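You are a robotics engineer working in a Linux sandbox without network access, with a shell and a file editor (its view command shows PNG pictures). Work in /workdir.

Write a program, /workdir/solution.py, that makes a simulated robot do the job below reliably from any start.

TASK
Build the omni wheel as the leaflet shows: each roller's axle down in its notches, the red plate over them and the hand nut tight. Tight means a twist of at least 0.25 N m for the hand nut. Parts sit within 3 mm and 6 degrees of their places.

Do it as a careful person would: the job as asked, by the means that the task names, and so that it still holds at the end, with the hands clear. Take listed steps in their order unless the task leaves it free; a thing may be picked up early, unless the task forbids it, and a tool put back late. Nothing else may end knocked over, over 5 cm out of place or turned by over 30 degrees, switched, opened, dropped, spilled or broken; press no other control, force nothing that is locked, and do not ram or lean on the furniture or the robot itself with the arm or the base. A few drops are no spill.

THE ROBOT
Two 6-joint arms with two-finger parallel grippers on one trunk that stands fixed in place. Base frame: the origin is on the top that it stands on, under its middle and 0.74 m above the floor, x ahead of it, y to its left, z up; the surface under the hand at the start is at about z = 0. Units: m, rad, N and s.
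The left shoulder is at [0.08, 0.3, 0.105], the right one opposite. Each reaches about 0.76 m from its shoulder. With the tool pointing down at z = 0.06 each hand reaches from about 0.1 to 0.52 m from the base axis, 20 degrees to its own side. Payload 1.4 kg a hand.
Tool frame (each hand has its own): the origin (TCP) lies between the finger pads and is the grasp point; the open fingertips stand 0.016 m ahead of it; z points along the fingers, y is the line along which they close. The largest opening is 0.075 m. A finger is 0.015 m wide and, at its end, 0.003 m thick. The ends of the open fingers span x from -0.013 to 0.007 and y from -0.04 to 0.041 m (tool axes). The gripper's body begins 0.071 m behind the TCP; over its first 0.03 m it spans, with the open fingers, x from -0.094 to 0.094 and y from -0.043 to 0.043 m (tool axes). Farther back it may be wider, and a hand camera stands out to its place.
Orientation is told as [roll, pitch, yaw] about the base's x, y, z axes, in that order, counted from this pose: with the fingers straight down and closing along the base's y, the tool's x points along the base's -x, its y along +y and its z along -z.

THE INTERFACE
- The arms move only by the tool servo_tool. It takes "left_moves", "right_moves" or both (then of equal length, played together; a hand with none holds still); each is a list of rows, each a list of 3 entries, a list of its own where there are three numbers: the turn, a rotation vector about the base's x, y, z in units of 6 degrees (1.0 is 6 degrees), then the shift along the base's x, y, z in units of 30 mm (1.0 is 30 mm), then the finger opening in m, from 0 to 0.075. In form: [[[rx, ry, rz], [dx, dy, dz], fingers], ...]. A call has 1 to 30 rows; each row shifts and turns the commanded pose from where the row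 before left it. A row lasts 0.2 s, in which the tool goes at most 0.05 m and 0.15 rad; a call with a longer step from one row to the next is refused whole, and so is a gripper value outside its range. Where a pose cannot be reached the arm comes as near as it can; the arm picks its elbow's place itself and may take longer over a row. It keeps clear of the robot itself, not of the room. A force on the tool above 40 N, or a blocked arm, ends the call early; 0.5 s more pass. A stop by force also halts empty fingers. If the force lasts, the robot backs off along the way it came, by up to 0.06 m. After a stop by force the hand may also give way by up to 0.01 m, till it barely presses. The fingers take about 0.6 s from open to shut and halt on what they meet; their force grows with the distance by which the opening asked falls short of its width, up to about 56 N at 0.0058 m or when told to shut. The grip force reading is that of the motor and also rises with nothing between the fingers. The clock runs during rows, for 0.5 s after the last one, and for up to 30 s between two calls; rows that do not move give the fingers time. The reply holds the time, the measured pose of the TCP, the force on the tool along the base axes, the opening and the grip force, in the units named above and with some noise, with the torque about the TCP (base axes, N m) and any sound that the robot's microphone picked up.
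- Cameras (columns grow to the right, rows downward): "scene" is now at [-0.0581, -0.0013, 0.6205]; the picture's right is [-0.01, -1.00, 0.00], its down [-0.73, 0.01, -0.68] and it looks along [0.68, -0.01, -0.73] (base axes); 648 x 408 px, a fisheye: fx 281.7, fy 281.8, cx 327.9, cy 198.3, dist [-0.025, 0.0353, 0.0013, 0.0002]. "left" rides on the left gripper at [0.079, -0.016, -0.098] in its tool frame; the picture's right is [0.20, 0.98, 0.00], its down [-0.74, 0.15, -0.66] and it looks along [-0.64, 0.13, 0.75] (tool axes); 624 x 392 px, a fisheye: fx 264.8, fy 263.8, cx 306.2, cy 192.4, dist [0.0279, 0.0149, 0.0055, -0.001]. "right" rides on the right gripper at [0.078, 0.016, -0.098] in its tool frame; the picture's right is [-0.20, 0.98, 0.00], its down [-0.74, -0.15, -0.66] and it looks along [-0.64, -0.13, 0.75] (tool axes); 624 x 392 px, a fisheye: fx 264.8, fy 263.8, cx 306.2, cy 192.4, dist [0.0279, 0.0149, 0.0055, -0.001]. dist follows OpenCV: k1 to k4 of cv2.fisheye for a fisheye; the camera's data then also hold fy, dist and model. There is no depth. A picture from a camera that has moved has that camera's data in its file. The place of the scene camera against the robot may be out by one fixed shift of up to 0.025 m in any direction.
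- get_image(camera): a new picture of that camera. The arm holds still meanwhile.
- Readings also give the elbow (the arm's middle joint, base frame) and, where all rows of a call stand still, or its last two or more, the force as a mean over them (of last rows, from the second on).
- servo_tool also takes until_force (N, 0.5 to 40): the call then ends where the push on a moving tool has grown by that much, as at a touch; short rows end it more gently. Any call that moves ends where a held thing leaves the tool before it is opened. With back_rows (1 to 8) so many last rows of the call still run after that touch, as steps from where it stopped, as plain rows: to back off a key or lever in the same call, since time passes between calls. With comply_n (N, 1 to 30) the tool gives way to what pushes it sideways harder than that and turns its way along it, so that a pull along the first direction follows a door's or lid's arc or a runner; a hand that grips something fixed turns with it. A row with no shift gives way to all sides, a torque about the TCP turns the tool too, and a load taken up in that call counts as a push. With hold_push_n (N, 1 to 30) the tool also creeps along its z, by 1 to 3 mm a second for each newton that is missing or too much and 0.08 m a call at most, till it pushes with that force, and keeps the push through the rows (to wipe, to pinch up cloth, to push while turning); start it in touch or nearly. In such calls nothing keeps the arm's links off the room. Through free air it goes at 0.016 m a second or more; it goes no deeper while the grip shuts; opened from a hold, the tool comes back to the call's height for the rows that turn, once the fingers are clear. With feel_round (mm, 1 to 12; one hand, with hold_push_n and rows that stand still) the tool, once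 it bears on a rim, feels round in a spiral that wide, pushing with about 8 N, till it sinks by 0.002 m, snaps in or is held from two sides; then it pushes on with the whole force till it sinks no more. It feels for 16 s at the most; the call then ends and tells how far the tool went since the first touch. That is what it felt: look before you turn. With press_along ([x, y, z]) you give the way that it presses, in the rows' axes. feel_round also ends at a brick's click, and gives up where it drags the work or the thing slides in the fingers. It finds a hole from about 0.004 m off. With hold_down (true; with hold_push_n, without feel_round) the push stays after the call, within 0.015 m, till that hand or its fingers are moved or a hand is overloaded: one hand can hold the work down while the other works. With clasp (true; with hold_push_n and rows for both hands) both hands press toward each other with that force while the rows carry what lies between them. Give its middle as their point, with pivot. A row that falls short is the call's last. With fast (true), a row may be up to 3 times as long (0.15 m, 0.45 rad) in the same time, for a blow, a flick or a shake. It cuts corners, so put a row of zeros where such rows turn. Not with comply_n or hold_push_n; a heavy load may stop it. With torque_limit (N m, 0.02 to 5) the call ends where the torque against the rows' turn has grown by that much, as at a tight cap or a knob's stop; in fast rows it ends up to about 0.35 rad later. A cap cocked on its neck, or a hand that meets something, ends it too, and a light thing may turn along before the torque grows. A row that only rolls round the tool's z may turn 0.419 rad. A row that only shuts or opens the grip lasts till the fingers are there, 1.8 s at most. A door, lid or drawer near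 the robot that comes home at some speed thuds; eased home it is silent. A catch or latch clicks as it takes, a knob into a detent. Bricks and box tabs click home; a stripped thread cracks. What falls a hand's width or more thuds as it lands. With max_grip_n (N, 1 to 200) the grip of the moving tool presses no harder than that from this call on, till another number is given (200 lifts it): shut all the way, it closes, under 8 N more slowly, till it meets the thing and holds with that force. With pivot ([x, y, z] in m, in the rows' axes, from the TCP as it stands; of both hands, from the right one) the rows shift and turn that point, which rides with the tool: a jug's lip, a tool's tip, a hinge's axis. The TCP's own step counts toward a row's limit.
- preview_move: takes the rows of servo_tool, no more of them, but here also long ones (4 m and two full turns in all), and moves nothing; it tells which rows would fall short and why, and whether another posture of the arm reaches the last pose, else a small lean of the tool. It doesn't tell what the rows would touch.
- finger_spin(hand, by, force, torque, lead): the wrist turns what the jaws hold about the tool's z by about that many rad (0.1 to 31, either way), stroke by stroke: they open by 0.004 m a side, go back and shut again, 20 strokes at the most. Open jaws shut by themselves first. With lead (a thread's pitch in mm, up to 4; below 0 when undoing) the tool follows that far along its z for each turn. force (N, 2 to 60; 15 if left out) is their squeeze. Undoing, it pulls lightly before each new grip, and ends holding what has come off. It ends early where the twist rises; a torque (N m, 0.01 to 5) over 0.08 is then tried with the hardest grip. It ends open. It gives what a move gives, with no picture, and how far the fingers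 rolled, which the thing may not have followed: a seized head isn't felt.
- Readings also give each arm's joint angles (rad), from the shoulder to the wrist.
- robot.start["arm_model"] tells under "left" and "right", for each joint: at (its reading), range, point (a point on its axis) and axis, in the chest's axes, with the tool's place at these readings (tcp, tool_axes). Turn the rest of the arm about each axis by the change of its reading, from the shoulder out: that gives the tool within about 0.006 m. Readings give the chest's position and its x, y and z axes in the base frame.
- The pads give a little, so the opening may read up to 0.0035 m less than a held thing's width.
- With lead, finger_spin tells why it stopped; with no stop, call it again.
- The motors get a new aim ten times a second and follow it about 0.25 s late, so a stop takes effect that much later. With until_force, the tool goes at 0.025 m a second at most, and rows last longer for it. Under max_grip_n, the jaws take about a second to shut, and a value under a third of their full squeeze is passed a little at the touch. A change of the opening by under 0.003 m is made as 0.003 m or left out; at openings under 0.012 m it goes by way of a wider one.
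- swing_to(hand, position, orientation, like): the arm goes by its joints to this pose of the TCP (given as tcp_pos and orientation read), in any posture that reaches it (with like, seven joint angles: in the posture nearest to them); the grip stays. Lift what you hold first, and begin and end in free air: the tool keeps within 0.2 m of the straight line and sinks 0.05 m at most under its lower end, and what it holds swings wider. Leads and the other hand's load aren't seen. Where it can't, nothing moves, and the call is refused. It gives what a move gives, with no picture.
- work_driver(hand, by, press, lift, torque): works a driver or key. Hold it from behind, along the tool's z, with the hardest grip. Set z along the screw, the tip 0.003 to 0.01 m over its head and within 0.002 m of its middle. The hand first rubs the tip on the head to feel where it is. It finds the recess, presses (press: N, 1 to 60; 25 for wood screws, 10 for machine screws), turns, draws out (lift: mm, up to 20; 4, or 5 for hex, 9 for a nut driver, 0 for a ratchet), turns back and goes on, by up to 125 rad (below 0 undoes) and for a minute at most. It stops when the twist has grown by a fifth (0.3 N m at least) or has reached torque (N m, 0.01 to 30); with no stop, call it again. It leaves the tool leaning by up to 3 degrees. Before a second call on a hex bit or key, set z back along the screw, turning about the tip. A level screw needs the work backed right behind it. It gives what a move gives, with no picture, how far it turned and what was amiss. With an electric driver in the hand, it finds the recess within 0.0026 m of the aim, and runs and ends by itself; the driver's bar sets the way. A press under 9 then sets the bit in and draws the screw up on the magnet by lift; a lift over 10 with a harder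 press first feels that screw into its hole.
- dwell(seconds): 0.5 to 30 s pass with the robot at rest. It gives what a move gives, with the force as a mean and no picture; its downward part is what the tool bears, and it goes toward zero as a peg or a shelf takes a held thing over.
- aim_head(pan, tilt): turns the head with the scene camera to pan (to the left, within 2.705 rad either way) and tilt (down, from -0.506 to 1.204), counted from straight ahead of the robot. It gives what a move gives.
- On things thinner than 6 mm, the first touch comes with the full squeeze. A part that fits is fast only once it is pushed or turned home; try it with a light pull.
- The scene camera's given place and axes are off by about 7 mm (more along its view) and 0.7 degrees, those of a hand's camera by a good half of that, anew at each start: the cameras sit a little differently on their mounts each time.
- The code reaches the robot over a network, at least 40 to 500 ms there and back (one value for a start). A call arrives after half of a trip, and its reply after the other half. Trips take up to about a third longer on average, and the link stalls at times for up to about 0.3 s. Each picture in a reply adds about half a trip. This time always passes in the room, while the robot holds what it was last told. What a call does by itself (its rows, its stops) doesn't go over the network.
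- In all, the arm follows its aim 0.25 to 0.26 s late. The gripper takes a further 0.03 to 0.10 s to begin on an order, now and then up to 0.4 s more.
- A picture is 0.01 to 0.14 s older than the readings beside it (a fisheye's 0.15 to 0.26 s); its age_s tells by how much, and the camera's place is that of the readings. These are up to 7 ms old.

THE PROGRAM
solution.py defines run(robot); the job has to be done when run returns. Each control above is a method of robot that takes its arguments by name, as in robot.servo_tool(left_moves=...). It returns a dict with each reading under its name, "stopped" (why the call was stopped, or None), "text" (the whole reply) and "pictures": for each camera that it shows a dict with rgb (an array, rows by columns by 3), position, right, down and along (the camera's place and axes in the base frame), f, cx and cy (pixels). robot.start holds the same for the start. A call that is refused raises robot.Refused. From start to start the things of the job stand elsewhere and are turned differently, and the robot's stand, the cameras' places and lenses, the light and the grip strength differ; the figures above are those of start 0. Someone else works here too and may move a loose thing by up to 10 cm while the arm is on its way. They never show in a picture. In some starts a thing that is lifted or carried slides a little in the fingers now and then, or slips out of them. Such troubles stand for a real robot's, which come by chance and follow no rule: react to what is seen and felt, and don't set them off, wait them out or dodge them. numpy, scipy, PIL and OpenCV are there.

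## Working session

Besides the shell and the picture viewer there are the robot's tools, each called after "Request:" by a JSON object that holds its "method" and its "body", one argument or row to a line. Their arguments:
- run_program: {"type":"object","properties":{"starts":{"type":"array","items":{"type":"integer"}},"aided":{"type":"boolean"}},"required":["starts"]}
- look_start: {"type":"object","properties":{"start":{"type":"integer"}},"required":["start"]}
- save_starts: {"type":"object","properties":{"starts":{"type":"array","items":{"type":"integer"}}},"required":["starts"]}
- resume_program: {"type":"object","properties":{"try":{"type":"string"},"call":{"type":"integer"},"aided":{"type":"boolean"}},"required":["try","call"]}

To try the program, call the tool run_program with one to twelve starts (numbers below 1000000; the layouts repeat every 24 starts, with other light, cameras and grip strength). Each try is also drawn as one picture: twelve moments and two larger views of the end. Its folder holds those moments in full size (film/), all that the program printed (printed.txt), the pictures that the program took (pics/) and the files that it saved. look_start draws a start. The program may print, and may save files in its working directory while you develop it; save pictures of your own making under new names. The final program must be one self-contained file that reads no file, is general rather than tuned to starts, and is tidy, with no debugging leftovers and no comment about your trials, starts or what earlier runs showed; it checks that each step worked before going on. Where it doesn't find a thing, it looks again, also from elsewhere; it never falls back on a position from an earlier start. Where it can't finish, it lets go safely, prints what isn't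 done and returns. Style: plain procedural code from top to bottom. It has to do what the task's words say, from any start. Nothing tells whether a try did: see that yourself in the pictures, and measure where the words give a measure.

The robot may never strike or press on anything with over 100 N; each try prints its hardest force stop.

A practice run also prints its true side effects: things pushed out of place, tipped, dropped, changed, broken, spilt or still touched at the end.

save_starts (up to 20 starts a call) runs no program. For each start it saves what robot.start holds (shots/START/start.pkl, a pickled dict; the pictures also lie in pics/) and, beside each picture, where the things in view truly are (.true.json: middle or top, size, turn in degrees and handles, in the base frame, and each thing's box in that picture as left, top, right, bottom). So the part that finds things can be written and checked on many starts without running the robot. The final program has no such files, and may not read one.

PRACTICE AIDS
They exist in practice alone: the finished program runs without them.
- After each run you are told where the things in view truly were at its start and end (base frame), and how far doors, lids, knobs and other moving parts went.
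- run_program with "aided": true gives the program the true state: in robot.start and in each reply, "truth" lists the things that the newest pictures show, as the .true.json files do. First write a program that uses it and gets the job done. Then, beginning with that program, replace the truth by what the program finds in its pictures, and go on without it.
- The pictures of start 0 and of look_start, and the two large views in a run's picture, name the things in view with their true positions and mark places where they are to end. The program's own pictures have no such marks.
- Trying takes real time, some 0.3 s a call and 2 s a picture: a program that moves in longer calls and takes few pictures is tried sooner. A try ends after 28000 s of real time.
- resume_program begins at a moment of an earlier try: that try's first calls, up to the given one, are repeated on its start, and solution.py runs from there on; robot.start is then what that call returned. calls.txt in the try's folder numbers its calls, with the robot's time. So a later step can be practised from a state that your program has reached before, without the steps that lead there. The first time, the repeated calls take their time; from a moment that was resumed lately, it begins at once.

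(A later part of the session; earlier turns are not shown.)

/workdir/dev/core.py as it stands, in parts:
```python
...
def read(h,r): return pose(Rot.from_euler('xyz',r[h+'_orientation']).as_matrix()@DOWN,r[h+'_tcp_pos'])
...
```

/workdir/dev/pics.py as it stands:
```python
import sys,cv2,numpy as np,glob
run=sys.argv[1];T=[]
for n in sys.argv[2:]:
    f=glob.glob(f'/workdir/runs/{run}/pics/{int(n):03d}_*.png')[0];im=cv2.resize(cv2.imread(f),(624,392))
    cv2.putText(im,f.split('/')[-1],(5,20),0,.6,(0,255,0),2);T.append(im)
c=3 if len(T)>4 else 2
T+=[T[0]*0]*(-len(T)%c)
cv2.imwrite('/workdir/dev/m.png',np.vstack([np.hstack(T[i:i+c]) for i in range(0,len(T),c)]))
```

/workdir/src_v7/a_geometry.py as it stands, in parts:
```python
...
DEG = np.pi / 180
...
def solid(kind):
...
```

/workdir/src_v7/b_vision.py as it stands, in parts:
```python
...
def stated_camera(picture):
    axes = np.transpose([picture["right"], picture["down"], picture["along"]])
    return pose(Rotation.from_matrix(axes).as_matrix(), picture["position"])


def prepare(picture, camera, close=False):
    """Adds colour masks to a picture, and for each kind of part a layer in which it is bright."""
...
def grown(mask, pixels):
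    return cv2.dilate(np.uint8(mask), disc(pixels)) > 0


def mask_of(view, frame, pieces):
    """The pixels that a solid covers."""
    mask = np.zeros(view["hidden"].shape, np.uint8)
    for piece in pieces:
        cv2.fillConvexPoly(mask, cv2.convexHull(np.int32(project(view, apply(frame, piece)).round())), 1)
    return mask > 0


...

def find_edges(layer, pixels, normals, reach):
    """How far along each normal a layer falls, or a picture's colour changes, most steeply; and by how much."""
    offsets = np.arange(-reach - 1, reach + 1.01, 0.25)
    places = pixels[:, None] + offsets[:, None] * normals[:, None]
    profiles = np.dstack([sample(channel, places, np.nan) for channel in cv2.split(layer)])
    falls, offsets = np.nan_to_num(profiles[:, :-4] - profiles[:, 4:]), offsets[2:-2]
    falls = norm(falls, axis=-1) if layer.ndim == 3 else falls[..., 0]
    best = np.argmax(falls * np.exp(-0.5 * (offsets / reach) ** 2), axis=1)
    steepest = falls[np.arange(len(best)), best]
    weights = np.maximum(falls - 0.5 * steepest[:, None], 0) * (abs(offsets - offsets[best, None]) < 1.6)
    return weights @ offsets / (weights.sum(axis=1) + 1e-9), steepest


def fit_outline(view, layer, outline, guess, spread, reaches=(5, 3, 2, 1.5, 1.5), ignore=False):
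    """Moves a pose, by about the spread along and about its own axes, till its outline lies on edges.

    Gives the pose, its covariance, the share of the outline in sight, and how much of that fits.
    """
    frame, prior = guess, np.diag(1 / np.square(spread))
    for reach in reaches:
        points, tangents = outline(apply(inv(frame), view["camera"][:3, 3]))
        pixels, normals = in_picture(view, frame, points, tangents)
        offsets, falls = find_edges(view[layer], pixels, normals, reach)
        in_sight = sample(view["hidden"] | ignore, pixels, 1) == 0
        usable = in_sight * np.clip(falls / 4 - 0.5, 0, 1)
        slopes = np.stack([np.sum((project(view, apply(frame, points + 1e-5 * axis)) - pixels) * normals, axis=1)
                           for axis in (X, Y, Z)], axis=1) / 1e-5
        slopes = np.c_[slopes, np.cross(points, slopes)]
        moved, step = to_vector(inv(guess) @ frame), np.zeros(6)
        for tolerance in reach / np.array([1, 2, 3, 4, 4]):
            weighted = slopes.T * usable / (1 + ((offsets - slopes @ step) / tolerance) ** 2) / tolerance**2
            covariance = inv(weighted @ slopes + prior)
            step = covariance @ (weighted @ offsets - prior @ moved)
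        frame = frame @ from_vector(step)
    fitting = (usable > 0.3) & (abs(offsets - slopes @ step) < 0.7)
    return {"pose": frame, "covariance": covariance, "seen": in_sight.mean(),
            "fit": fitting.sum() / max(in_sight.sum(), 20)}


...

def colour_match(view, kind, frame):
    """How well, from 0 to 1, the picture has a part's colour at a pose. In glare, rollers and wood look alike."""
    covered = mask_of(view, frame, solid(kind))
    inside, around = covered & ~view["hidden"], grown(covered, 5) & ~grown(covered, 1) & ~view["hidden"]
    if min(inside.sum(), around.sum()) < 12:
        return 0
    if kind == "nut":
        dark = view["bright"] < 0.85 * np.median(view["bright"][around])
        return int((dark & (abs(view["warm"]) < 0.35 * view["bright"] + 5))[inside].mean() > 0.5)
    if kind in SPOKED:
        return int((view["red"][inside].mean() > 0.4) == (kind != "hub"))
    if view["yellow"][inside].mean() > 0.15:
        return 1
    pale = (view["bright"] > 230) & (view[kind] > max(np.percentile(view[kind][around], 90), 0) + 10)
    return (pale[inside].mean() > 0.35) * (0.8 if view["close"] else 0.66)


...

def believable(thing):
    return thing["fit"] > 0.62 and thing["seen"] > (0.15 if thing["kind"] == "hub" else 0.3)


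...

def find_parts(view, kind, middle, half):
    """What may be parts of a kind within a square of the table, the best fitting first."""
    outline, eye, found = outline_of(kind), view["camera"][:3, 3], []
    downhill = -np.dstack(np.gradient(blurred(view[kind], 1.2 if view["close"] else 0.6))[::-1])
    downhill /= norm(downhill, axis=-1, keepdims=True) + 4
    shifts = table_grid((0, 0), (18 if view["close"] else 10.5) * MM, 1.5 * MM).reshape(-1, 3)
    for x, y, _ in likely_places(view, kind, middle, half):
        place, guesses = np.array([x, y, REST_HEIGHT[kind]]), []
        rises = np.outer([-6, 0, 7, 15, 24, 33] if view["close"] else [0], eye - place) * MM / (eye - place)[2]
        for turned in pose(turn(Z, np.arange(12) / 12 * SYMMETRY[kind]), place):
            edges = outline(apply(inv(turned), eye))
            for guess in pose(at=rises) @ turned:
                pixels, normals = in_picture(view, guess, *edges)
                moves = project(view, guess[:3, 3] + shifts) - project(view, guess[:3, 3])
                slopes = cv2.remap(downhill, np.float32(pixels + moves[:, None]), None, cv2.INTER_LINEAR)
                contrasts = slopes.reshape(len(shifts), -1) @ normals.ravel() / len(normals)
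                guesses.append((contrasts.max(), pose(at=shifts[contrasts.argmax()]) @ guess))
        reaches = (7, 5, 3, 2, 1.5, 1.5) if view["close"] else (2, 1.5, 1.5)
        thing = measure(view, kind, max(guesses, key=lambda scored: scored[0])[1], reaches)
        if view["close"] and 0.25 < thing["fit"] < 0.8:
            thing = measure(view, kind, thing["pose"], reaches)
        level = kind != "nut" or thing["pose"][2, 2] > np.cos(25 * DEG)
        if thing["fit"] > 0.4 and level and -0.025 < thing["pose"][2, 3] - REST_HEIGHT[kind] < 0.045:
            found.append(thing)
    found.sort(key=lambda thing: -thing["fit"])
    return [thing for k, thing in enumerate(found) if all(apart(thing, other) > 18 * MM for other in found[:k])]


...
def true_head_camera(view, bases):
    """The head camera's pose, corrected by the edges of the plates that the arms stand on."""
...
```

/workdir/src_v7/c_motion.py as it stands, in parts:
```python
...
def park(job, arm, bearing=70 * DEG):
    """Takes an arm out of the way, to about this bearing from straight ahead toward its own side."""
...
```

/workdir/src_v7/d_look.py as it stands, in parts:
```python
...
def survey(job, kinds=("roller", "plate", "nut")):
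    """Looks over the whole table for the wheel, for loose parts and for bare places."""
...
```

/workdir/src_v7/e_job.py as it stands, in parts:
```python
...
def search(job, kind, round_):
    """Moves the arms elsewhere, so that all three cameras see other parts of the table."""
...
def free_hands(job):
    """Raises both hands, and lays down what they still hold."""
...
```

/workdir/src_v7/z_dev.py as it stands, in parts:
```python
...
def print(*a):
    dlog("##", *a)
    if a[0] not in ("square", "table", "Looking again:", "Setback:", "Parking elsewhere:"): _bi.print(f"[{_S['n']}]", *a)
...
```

View /workdir/dev/m1.png

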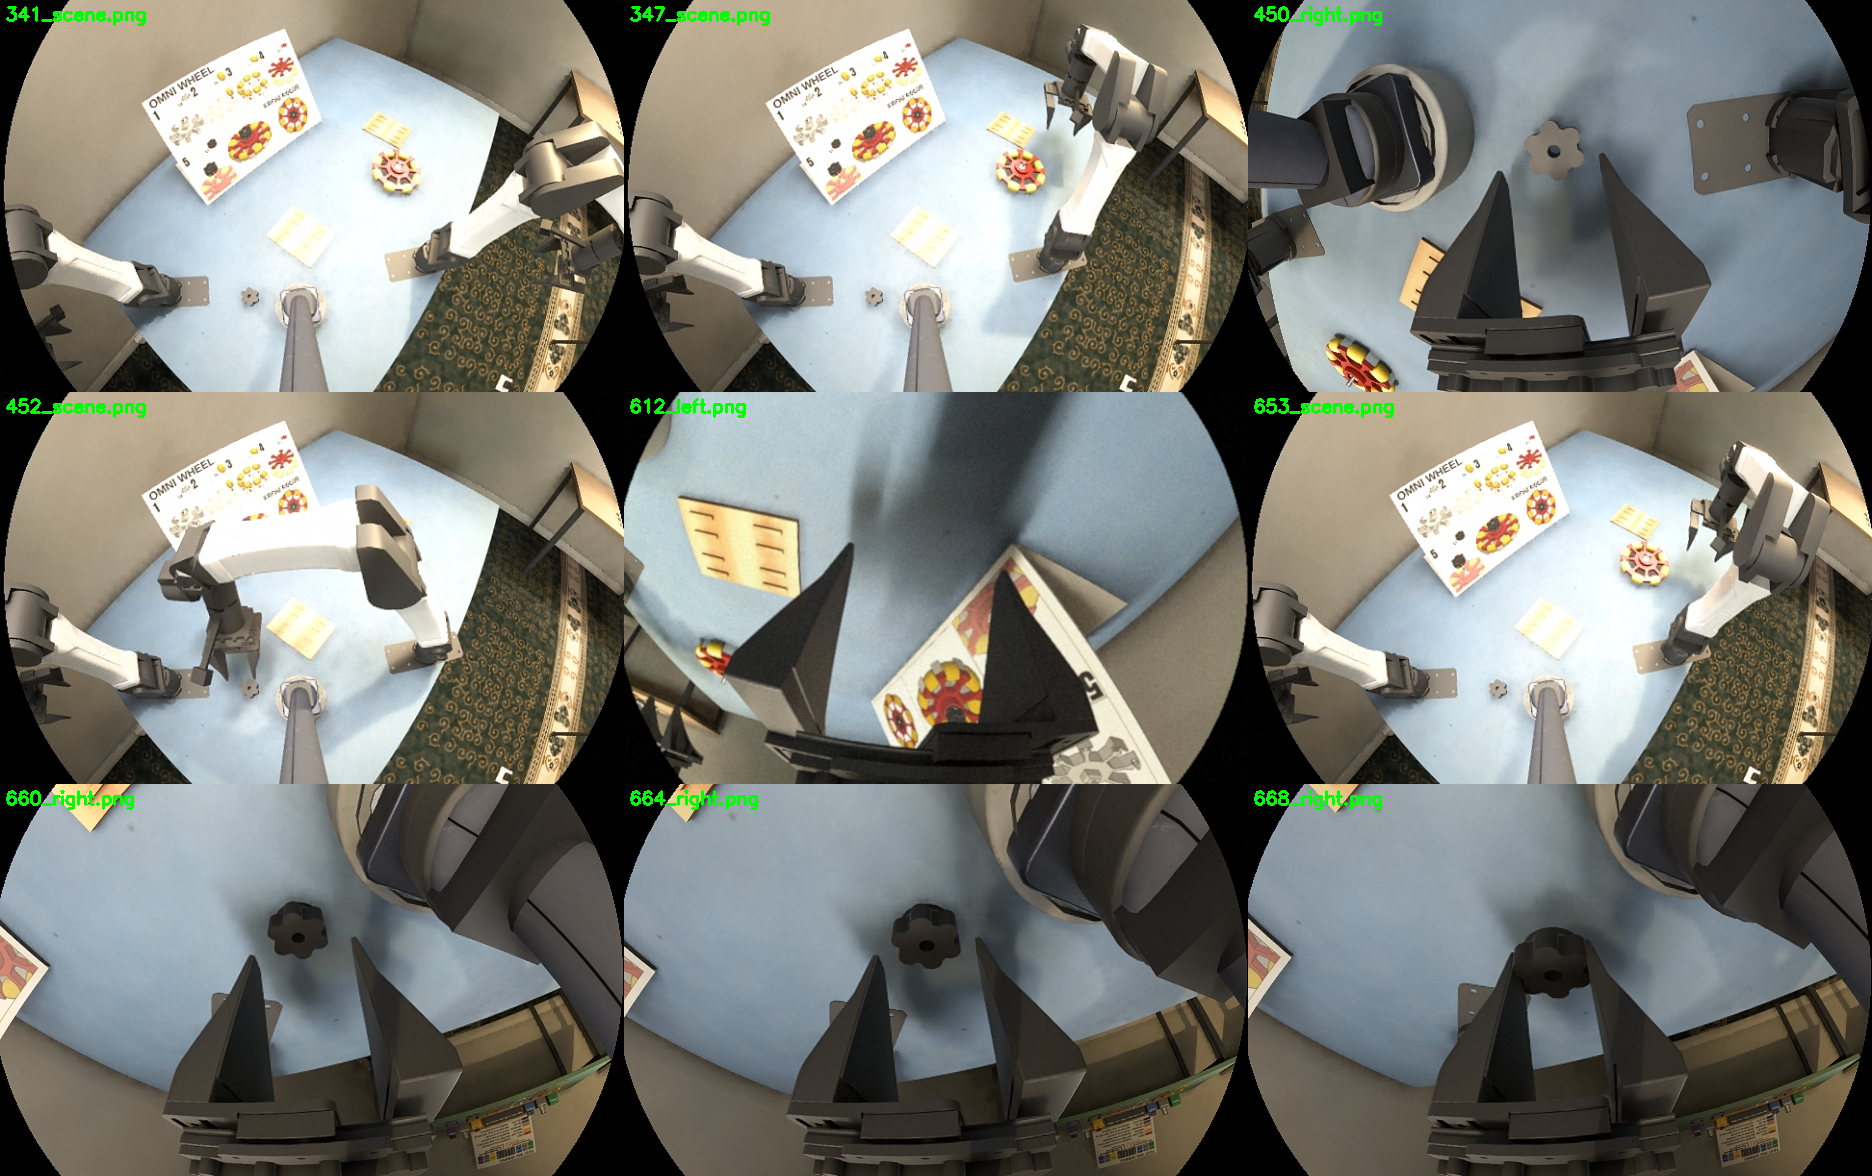

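View /workdir/dev/m.png

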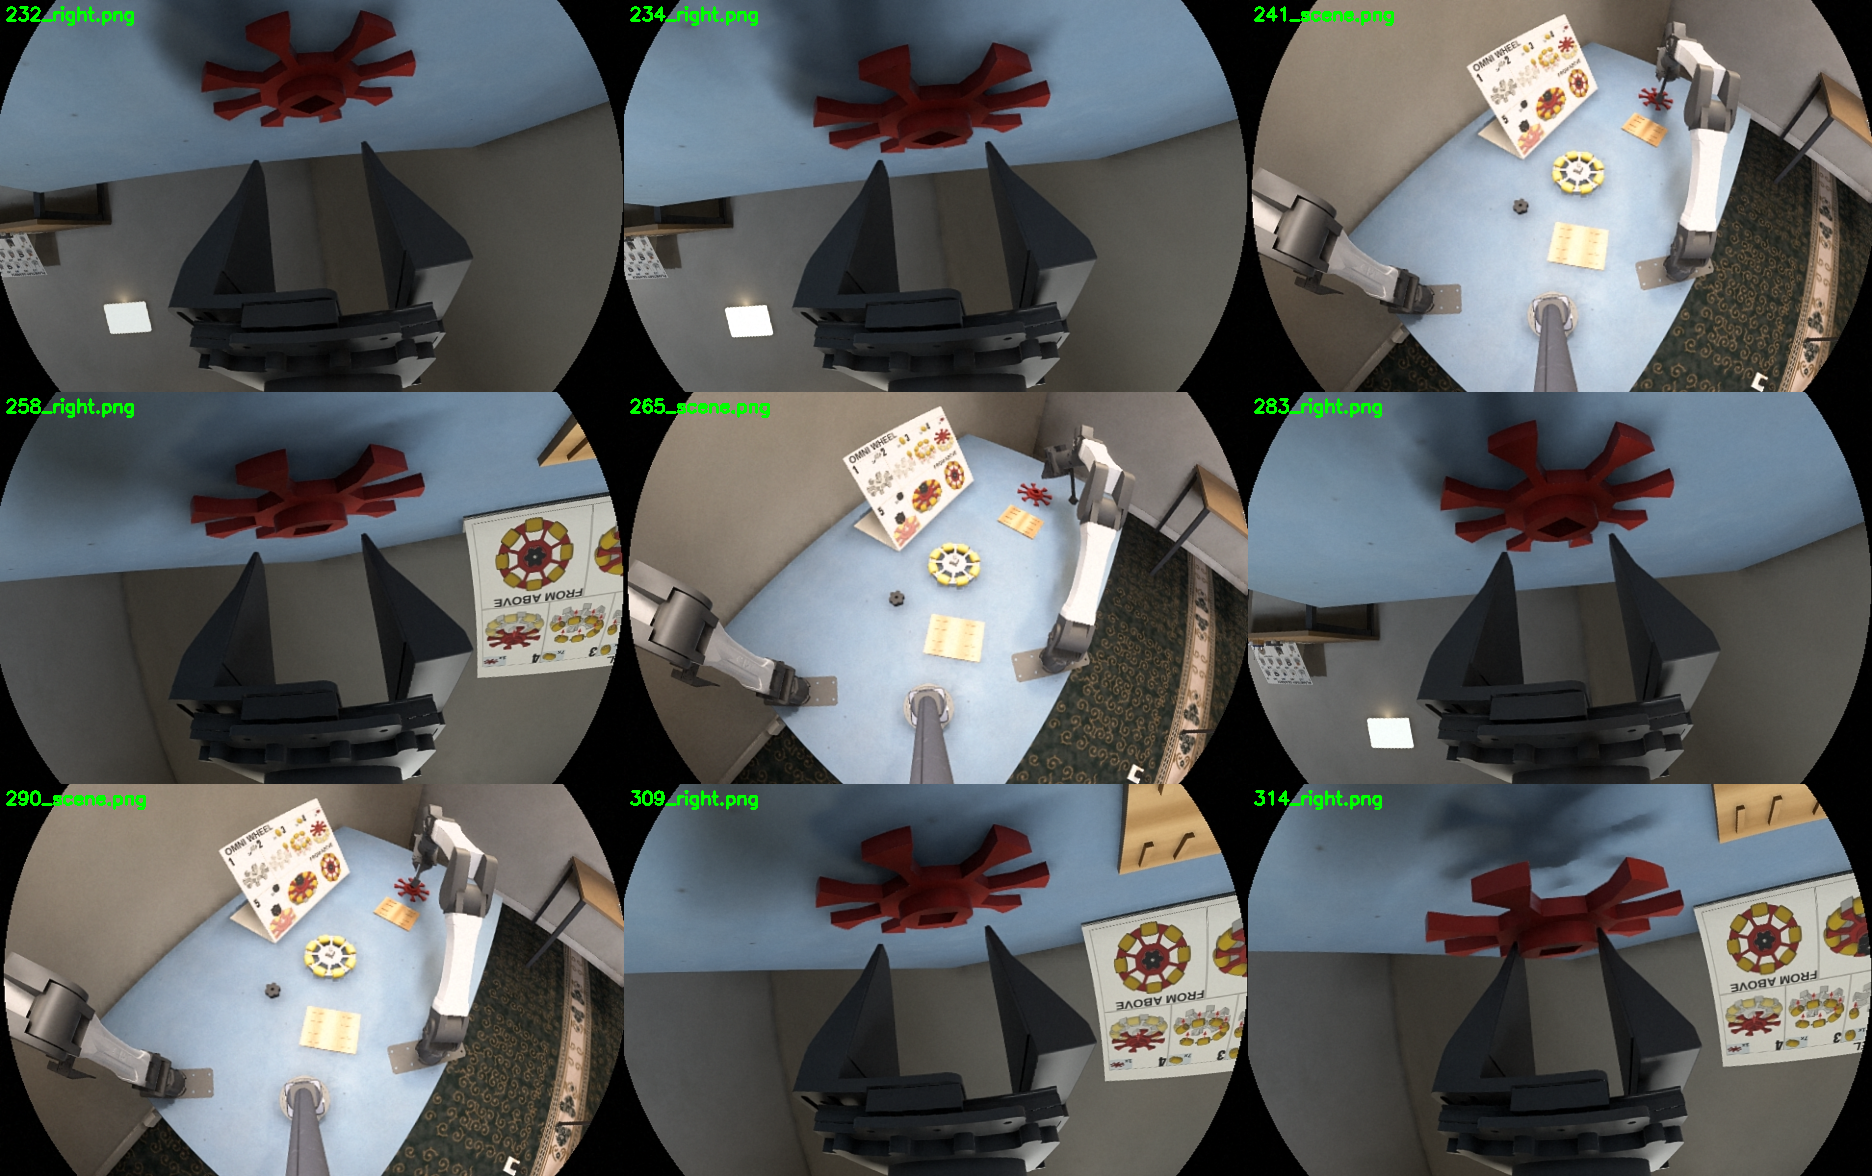

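```bash
cd /workdir && sed -n 218,245p runs/035_start139/calls.txt | awk '{printf "%s:%s:%s ", $1,$2,substr($4,1,3)}'; echo; grep -n "^def " src/b_vision.py | tr '\n' ' '; echo; python - <<'E'
s=open('/workdir/src/b_vision.py').read()+'\n\n\n'
for n in ('prepare','find_edges','fit_outline','colour_match','measure','believable','find_parts'):
    a=s.index('\ndef '+n+'(');print(s[a:s.index('\n\n\n',a+3)])
E
```

```text
218:394.8:ser 219:395.0:get 220:402.0:ser 221:406.3:ser 222:406.4:get 223:407.5:get 224:415.3:ser 225:415.4:get 226:418.9:ser 227:419.1:get 228:423.2:ser 229:425.0:ser 230:428.1:ser 231:429.4:ser 232:432.1:ser 233:432.2:get 234:435.6:ser 235:442.1:ser 236:442.3:get 237:449.3:ser 238:453.2:ser 239:453.3:get 240:455.6:ser 241:455.8:get 242:462.7:ser 243:467.0:ser 244:467.1:get 245:467.5:get 
3:def stated_camera(picture): 8:def prepare(picture, camera, close=False): 27:def project(view, points): 36:def on_plane(view, pixels, height): 47:def sample(layer, pixels, outside=0.0): 52:def blurred(layer, pixels): 56:def disc(radius): 60:def grown(mask, pixels): 64:def mask_of(view, frame, pieces): 72:def in_picture(view, frame, points, tangents): 79:def find_edges(layer, pixels, normals, reach): 92:def fit_outline(view, layer, outline, guess, spread, reaches=(5, 3, 2, 1.5, 1.5), ignore=False): 120:def colour_match(view, kind, frame): 137:def measure(view, kind, guess, reaches=(5, 3, 2, 1.5, 1.5), play=1.0): 152:def believable(thing): 156:def apart(thing, other): 160:def table_grid(middle, half, step, height=0.0): 166:def likely_places(view, kind, middle, half): 184:def find_parts(view, kind, middle, half): 212:def square_turn(view, thing): 228:def true_head_camera(view, bases): 239:def leaflet_points(across, up): 244:def find_leaflet(view): 275:def leaflet_mask(view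, leaflet): 282:def find_table(view, leaflet): 

def prepare(picture, camera, close=False):
    """Adds colour masks to a picture, and for each kind of part a layer in which it is bright."""
    rgb = picture["rgb"].astype(np.float32)
    red, green, blue = cv2.split(rgb)
    low, high = np.minimum(np.minimum(red, green), blue), np.maximum(np.maximum(red, green), blue)
    view = dict(picture, camera=camera, close=close, warm=red - blue, hub=(low + red) / 2, nut=low - 1.5 * high,
                roller=green - blue - np.maximum(red - green, 0), plate=red - 1.25 * green + 0.25 * blue)
    view["wheel"] = view["plate"] + 0.2 * low
    red, green, blue = cv2.split(cv2.GaussianBlur(rgb, (0, 0), 0.7))
    view["bright"] = high = np.maximum(np.maximum(red, green), blue)
    view["yellow"] = (2 * green - blue - high > 0.22 * high + 4) & (red > 0.95 * green)
    view["red"] = (red - green > 0.12 * high + 6) & (red - 2 * green + blue > 0.06 * high + 6)
    blueness = (blue - red) / (high + 10)
    view["blue"] = blueness > 0.6 * np.percentile(blueness, 97)
    view["table"] = view["blue"] | (blue > 245) & (blue > red - 2)
    view["hidden"] = np.zeros(high.shape, bool)
    return view

def find_edges(layer, pixels, normals, reach):
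    """How far along each normal a layer falls, or a picture's colour changes, most steeply; and by how much."""
    offsets = np.arange(-reach - 1, reach + 1.01, 0.25)
    places = pixels[:, None] + offsets[:, None] * normals[:, None]
    profiles = np.dstack([sample(channel, places, np.nan) for channel in cv2.split(layer)])
    falls, offsets = np.nan_to_num(profiles[:, :-4] - profiles[:, 4:]), offsets[2:-2]
    falls = norm(falls, axis=-1) if layer.ndim == 3 else falls[..., 0]
    best = np.argmax(falls * np.exp(-0.5 * (offsets / reach) ** 2), axis=1)
    steepest = falls[np.arange(len(best)), best]
    weights = np.maximum(falls - 0.5 * steepest[:, None], 0) * (abs(offsets - offsets[best, None]) < 1.6)
    return weights @ offsets / (weights.sum(axis=1) + 1e-9), steepest

def fit_outline(view, layer, outline, guess, spread, reaches=(5, 3, 2, 1.5, 1.5), ignore=False):
    """Moves a pose, by about the spread along and about its own axes, till its outline lies on edges.

    Gives the pose, its covariance, the share of the outline in sight, and how much of that fits.
    """
    frame, prior = guess, np.diag(1 / np.square(spread))
    for reach in reaches:
        points, tangents = outline(apply(inv(frame), view["camera"][:3, 3]))
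        pixels, normals = in_picture(view, frame, points, tangents)
        offsets, falls = find_edges(view[layer], pixels, normals, reach)
        in_sight = sample(view["hidden"] | ignore, pixels, 1) == 0
        usable = in_sight * np.clip(falls / 4 - 0.5, 0, 1)
        slopes = np.stack([np.sum((project(view, apply(frame, points + 1e-5 * axis)) - pixels) * normals, axis=1)
                           for axis in (X, Y, Z)], axis=1) / 1e-5
        slopes = np.c_[slopes, np.cross(points, slopes)]
        moved, step = to_vector(inv(guess) @ frame), np.zeros(6)
        for tolerance in reach / np.array([1, 2, 3, 4, 4]):
            weighted = slopes.T * usable / (1 + ((offsets - slopes @ step) / tolerance) ** 2) / tolerance**2
            covariance = inv(weighted @ slopes + prior)
            step = covariance @ (weighted @ offsets - prior @ moved)
        frame = frame @ from_vector(step)
    fitting = (usable > 0.3) & (abs(offsets - slopes @ step) < 0.7)
    return {"pose": frame, "covariance": covariance, "seen": in_sight.mean(),
            "fit": fitting.sum() / max(in_sight.sum(), 20)}

def colour_match(view, kind, frame):
    """How well, from 0 to 1, the picture has a part's colour at a pose. In glare, rollers and wood look alike."""
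    covered = mask_of(view, frame, solid(kind))
    inside, around = covered & ~view["hidden"], grown(covered, 5) & ~grown(covered, 1) & ~view["hidden"]
    if min(inside.sum(), around.sum()) < 12:
        return 0
    if kind == "nut":
        dark = view["bright"] < 0.85 * np.median(view["bright"][around])
        return int((dark & (abs(view["warm"]) < 0.35 * view["bright"] + 5))[inside].mean() > 0.5)
    if kind in SPOKED:
        return int((view["red"][inside].mean() > 0.4) == (kind != "hub"))
    if view["yellow"][inside].mean() > 0.15:
        return 1
    pale = (view["bright"] > 230) & (view[kind] > max(np.percentile(view[kind][around], 90), 0) + 10)
    return (pale[inside].mean() > 0.35) * (0.8 if view["close"] else 0.66)

def measure(view, kind, guess, reaches=(5, 3, 2, 1.5, 1.5), play=1.0):
    """Fits a part that rests near a guessed pose. The head camera is too far to tell height and tilt."""
    height, tilt = (8 * MM, 4 * DEG) if view["close"] else (1 * MM, 0.3 * DEG)
    in_front = grown(view["yellow"] | view["red"], 2) if kind == "hub" else False
    spread = np.array([20 * MM, 20 * MM, height, tilt, tilt, 20 * DEG]) * play
    thing = fit_outline(view, kind, outline_of(kind), guess, spread, reaches, in_front)
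    if view["close"] and kind != "hub" and (kind not in SPOKED or thing["fit"] < 0.9):
        # In shadow and in glare, a part's own colour fades before its edge does.
        sharper = fit_outline(view, "rgb", outline_of(kind), thing["pose"], spread, (2.5, 2, 2))
        thing = dict(sharper, fit=min(sharper["fit"], thing["fit"] + 0.15))
    if kind == "nut" and not view["close"]:  # from afar, many a dark corner looks like the nut
        thing["fit"] *= 0.3 + 0.45 * thing["seen"]
    return dict(thing, kind=kind, fit=thing["fit"] * colour_match(view, kind, thing["pose"]))

def believable(thing):
    return thing["fit"] > 0.62 and thing["seen"] > (0.15 if thing["kind"] == "hub" else 0.3)

def find_parts(view, kind, middle, half):
    """What may be parts of a kind within a square of the table, the best fitting first."""
    outline, eye, found = outline_of(kind), view["camera"][:3, 3], []
    downhill = -np.dstack(np.gradient(blurred(view[kind], 1.2 if view["close"] else 0.6))[::-1])
    downhill /= norm(downhill, axis=-1, keepdims=True) + 4
    shifts = table_grid((0, 0), (18 if view["close"] else 10.5) * MM, 1.5 * MM).reshape(-1, 3)
    for x, y, _ in likely_places(view, kind, middle, half):
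        place, guesses = np.array([x, y, REST_HEIGHT[kind]]), []
        rises = np.outer([-6, 0, 7, 15, 24, 33] if view["close"] else [0], eye - place) * MM / (eye - place)[2]
        for turned in pose(turn(Z, np.arange(12) / 12 * SYMMETRY[kind]), place):
            edges = outline(apply(inv(turned), eye))
            for guess in pose(at=rises) @ turned:
                pixels, normals = in_picture(view, guess, *edges)
                moves = project(view, guess[:3, 3] + shifts) - project(view, guess[:3, 3])
                slopes = cv2.remap(downhill, np.float32(pixels + moves[:, None]), None, cv2.INTER_LINEAR)
                contrasts = slopes.reshape(len(shifts), -1) @ normals.ravel() / len(normals)
                guesses.append((contrasts.max(), pose(at=shifts[contrasts.argmax()]) @ guess))
        reaches = (7, 5, 3, 2, 1.5, 1.5) if view["close"] else (2, 1.5, 1.5)
        thing = measure(view, kind, max(guesses, key=lambda scored: scored[0])[1], reaches)
        if view["close"] and 0.25 < thing["fit"] < 0.8:
            thing = measure(view, kind, thing["pose"], reaches)
        level = kind != "nut" or thing["pose"][2, 2] > np.cos(25 * DEG)
        if thing["fit"] > 0.4 and level and -0.025 < thing["pose"][2, 3] - REST_HEIGHT[kind] < 0.045:
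            found.append(thing)
    found.sort(key=lambda thing: -thing["fit"])
    return [thing for k, thing in enumerate(found) if all(apart(thing, other) > 18 * MM for other in found[:k])]
```

```bash
cd /workdir && cat > solution.py <<'E'
import numpy as np
def show(robot, tag, r):
    p = robot.get_image(camera="right")
    t = [(x["centre"], x["yaw"], x["tilt"]) for x in p.get("truth", []) if "plate" in x["name"]]
    print(tag, r["right_tcp_pos"], r["right_orientation"], r["right_ft_force"], r["right_grip_width"], r["right_grip_force"], r["stopped"], t)
def run(robot):
    w = robot.start["right_grip_width"]
    show(robot, "down", robot.dwell(seconds=0.5))
    show(robot, "shut", robot.servo_tool(right_moves=[[[0,0,0],[0,0,0],0.0]]*2))
    for k in range(7):
        show(robot, "up", robot.servo_tool(right_moves=[[[0,0,0],[-0.03,0.01,0.08],0.0]]*3))
E
```

```text
(no output)
```

Request:
{"method": "resume_program", "body": {
  "try": "035_start139",
  "call": 228,
  "aided": true
}}

```text
start 139: the program ran to its end; ended at 437 s after 18 calls; force stops 0; side effects: none; picture: runs/037_start139/film.png
truly, at the start (base frame, m): omni wheel hub middle [0.36, -0.114, 0.026], turned -126.0 degrees; rubber roller middle [0.232, 0.069, 0.012], turned -18.0 degrees; rubber roller middle [0.189, 0.176, 0.012], turned 22.0 degrees; rubber roller middle [0.326, 0.119, 0.012], turned -115.0 degrees; rubber roller middle [0.393, -0.286, 0.012], turned 107.0 degrees; rubber roller middle [0.462, -0.19, 0.012], turned 20.0 degrees; rubber roller middle [0.289, -0.207, 0.012], turned -179.0 degrees; rubber roller middle [0.445, -0.504, 0.012], turned -149.0 degrees; rubber roller middle [0.339, -0.36, 0.012], turned -159.0 degrees; clamp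 plate middle [0.681, -0.467, 0.009], turned 8.0 degrees; hand nut middle [0.275, 0.045, 0.009], turned 102.0 degrees; roller rack middle [0.508, -0.361, 0.004], turned -45.0 degrees; roller rack middle [0.157, -0.081, 0.004], turned -19.0 degrees; leaflet middle [0.649, -0.043, 0.133], turned -43.0 degrees
truly, at the end (base frame, m): omni wheel hub middle [0.359, -0.114, 0.026], turned -126.0 degrees; rubber roller middle [0.416, -0.105, 0.014], turned -81.0 degrees; rubber roller middle [0.369, -0.171, 0.014], turned 9.0 degrees; rubber roller middle [0.35, -0.056, 0.014], turned -171.0 degrees; rubber roller middle [0.394, -0.067, 0.014], turned 144.0 degrees; rubber roller middle [0.405, -0.148, 0.014], turned 54.0 degrees; rubber roller middle [0.325, -0.161, 0.014], turned 144.0 degrees; rubber roller middle [0.312, -0.079, 0.014], turned -126.0 degrees; rubber roller middle [0.301, -0.122, 0.014], turned -81.0 degrees; clamp plate middle [0.644, -0.455, 0.009], turned 5.0 degrees; hand nut middle [0.275, 0.045, 0.009], turned 102.0 degrees; roller rack middle [0.508, -0.361, 0.004], turned -45.0 degrees; leaflet middle [0.649, -0.043, 0.133], turned -43.0 degrees
down [0.6591, -0.465, 0.0221] [0.012, -0.871, 0.359] [-2.5, 0.7, 0.1] 0.055 0.0 None [([0.665, -0.463, 0.009], 7.0, 0)]
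shut [0.6595, -0.465, 0.0221] [0.016, -0.871, 0.358] [-5.4, 0.9, 0.3] 0.0412 53.5 None [([0.665, -0.463, 0.009], 6.0, 0)]
up [0.6589, -0.4647, 0.0228] [0.016, -0.871, 0.358] [3.7, -1.8, -0.1] 0.0412 53.6 None [([0.665, -0.463, 0.009], 6.0, 0)]
up [0.6538, -0.4628, 0.0242] [0.028, -0.859, 0.349] [6.8, -2.9, -0.9] 0.0412 54.2 None [([0.66, -0.461, 0.01], 7.0, 1)]
up [0.6483, -0.4611, 0.0256] [0.047, -0.843, 0.333] [3.8, -2.2, -2.0] 0.0412 54.0 None [([0.654, -0.459, 0.011], 7.0, 2)]
up [0.6443, -0.4596, 0.0322] [0.056, -0.836, 0.326] [0.8, -0.9, -1.3] 0.0412 53.8 None [([0.65, -0.457, 0.018], 7.0, 3)]
up [0.6414, -0.4584, 0.0372] [0.058, -0.832, 0.324] [1.2, -0.4, -1.0] 0.0412 53.8 None [([0.647, -0.456, 0.023], 6.0, 3)]
up [0.6398, -0.4575, 0.0456] [0.053, -0.836, 0.328] [1.3, -0.8, -2.0] 0.0325 0.2 None [([0.644, -0.455, 0.009], 5.0, 0)]
up [0.6422, -0.4591, 0.0544] [0.03, -0.854, 0.344] [-0.6, -1.2, -0.7] 0.0 40.1 stopped in row 1 (right hand): the held thing left the tool; the commanded pose is now the measured one [([0.644, -0.455, 0.009], 5.0, 0)]
```

```bash
cd /workdir && cp sol_clean_035.py solution.py; ls runs/037_start139/pics/*.png | tail -10 | xargs -n1 basename | tr '\n' ' '; cd dev; python pics.py 037_start139 $(ls ../runs/037_start139/pics/*right.png | xargs -n1 basename | cut -d_ -f1 | sort -n | tail -9 | sed -n '1p;2p;7p;8p' | tr '\n' ' ')
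```

```text
268_right.png 270_right.png 272_right.png 274_right.png 276_right.png 278_right.png 280_right.png 282_right.png 284_right.png 
```

View /workdir/dev/m.png

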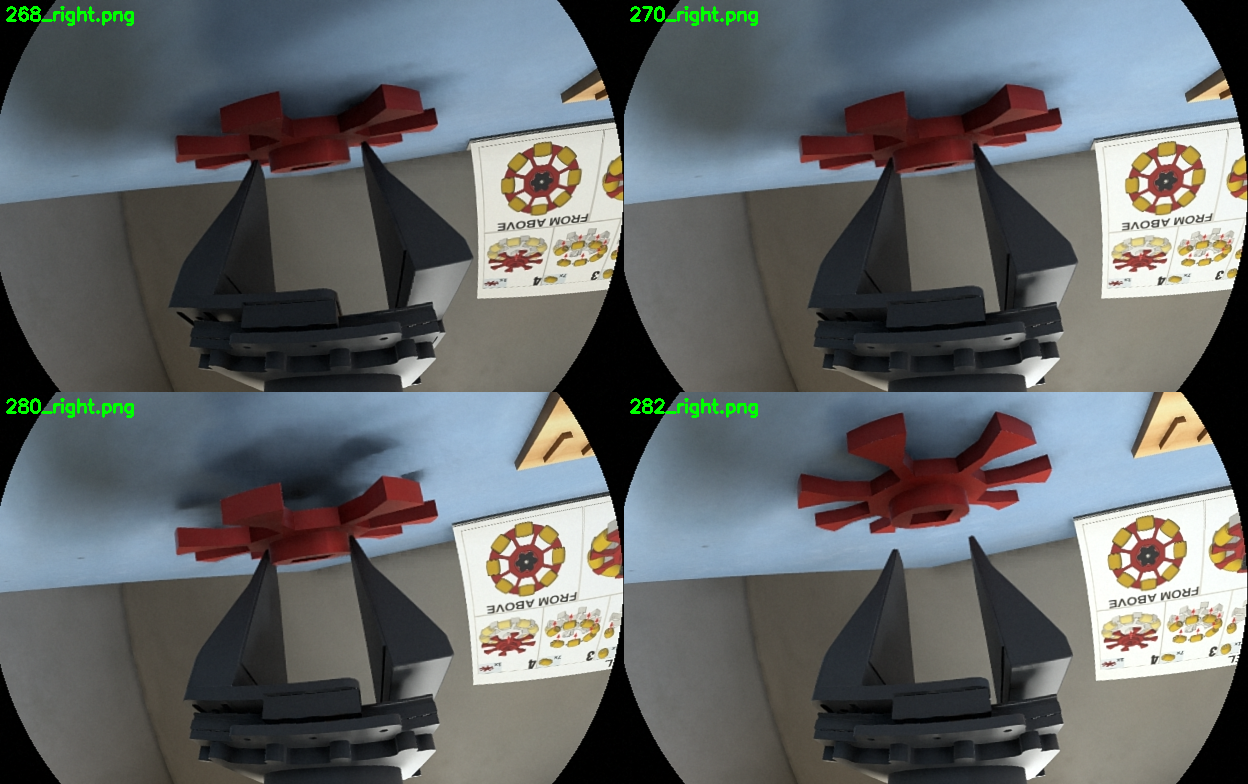

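```bash
cd /workdir/dev && sed -n 166,182p ../src/b_vision.py && cat > x_sv.py <<'E'
def build(job):
    free_hands(job)
    for a, b in zip(job["arms"], (70, 20)): park(job, a, b * DEG)
    survey(job)
    for r in range(3):
        search(job, "nut", r); survey(job)
    raise SystemExit
E
cat > t_ng.py <<'E'
from load import *
import json
def pic(run,n):
    f=glob.glob(f'/workdir/runs/{run}/pics/{n:03d}_*.png')[0];d=json.load(open(f[:-4]+'.json'));d['rgb']=cv2.imread(f)[:,:,::-1].copy();return d
if __name__=='__main__':
    p=pic('035_start147',450);v=prepare(p,stated_camera(p),True)
    print([(t['pose'][:3,3]*1000,t['fit']) for t in find_parts(v,'nut',np.array([.038,.104,0]),.05)])
    cm=colour_match;colour_match=lambda *a:1
    import load;load.colour_match=colour_match
    for t in find_parts(v,'nut',np.array([.038,.104,0]),.05):
        m=mask_of(v,t['pose'],solid('nut'));ar=grown(m,5)&~grown(m,1)
        print(t['pose'][:3,3]*1000,t['fit'],np.median(v['rgb'][m],0),np.median(v['rgb'][ar],0),v['blue'][m].mean(),v['blue'][ar].mean())
    load.colour_match=cm
    for n in (4,341,347,364,370,391,653):
        p=pic('035_start147',n);v=prepare(p,stated_camera(p));v['camera']=true_head_camera(v,[np.array([.06,.3,0]),np.array([.06,-.3,0])])
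        print(n,[((t['pose'][:2,3]*1000).round(),round(float(t['fit']),2),float(t['seen'])) for t in find_parts(v,'nut',np.array([.038,.104,0]),.04)])
E
python t_ng.py | head -30
```

```text
def likely_places(view, kind, middle, half):
    """Places near the middle that show eight spokes, or a blob of a small part's size; best first."""
    grid = table_grid(middle, half + RADIUS[kind], 2 * MM, SEEN_HEIGHT[kind])
    pixels = project(view, grid)
    known = sample(view["hidden"], pixels, 1) == 0
    plan = sample(view[kind] * ~(view["yellow"] & (kind == "hub")), pixels)
    if kind in SPOKED:
        x, y, _ = np.moveaxis(table_grid((0, 0), WHEEL_RADIUS, 2 * MM), -1, 0)
        pattern = np.exp(8j * np.arctan2(y, x)) * (abs(np.hypot(x, y) - 50 * MM) < 16 * MM)
        signs = np.tanh((plan - blurred(plan * known, 6) / (blurred(known, 6) + 1e-4)) / 15) * known
        match = np.hypot(cv2.filter2D(signs, -1, pattern.real), cv2.filter2D(signs, -1, pattern.imag))
        strength = match / abs(pattern).sum() / 0.09
    else:
        strength = blurred(cv2.morphologyEx(blurred(plan, 2), cv2.MORPH_TOPHAT, disc(15)) * known, 4) / 10
    peaks = (strength > 1) & (strength == cv2.dilate(strength, np.ones((11, 11))))
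    return grid[peaks][np.argsort(-strength[peaks])][:3 if kind in SPOKED else 24]

[]
[ 28.8 116.4   7.8] 0.8930817610062893 [125. 117. 107.] [102. 111. 115.] 0.01187178472497032 0.35432230522945574
[ 52.2 167.   -9.4] 0.40547445255474457 [80. 90. 99.] [ 92. 102. 110.] 0.6767485822306238 0.8009950248756219
4 [(array([ 37., 103.]), 0.62, 1.0)]
341 [(array([ 37., 103.]), 0.63, 1.0)]
347 [(array([ 37., 103.]), 0.63, 1.0)]
364 [(array([ 37., 103.]), 0.64, 1.0)]
370 [(array([ 37., 103.]), 0.58, 1.0)]
391 [(array([ 37., 103.]), 0.63, 1.0)]
653 [(array([ 37., 103.]), 0.63, 1.0)]
```

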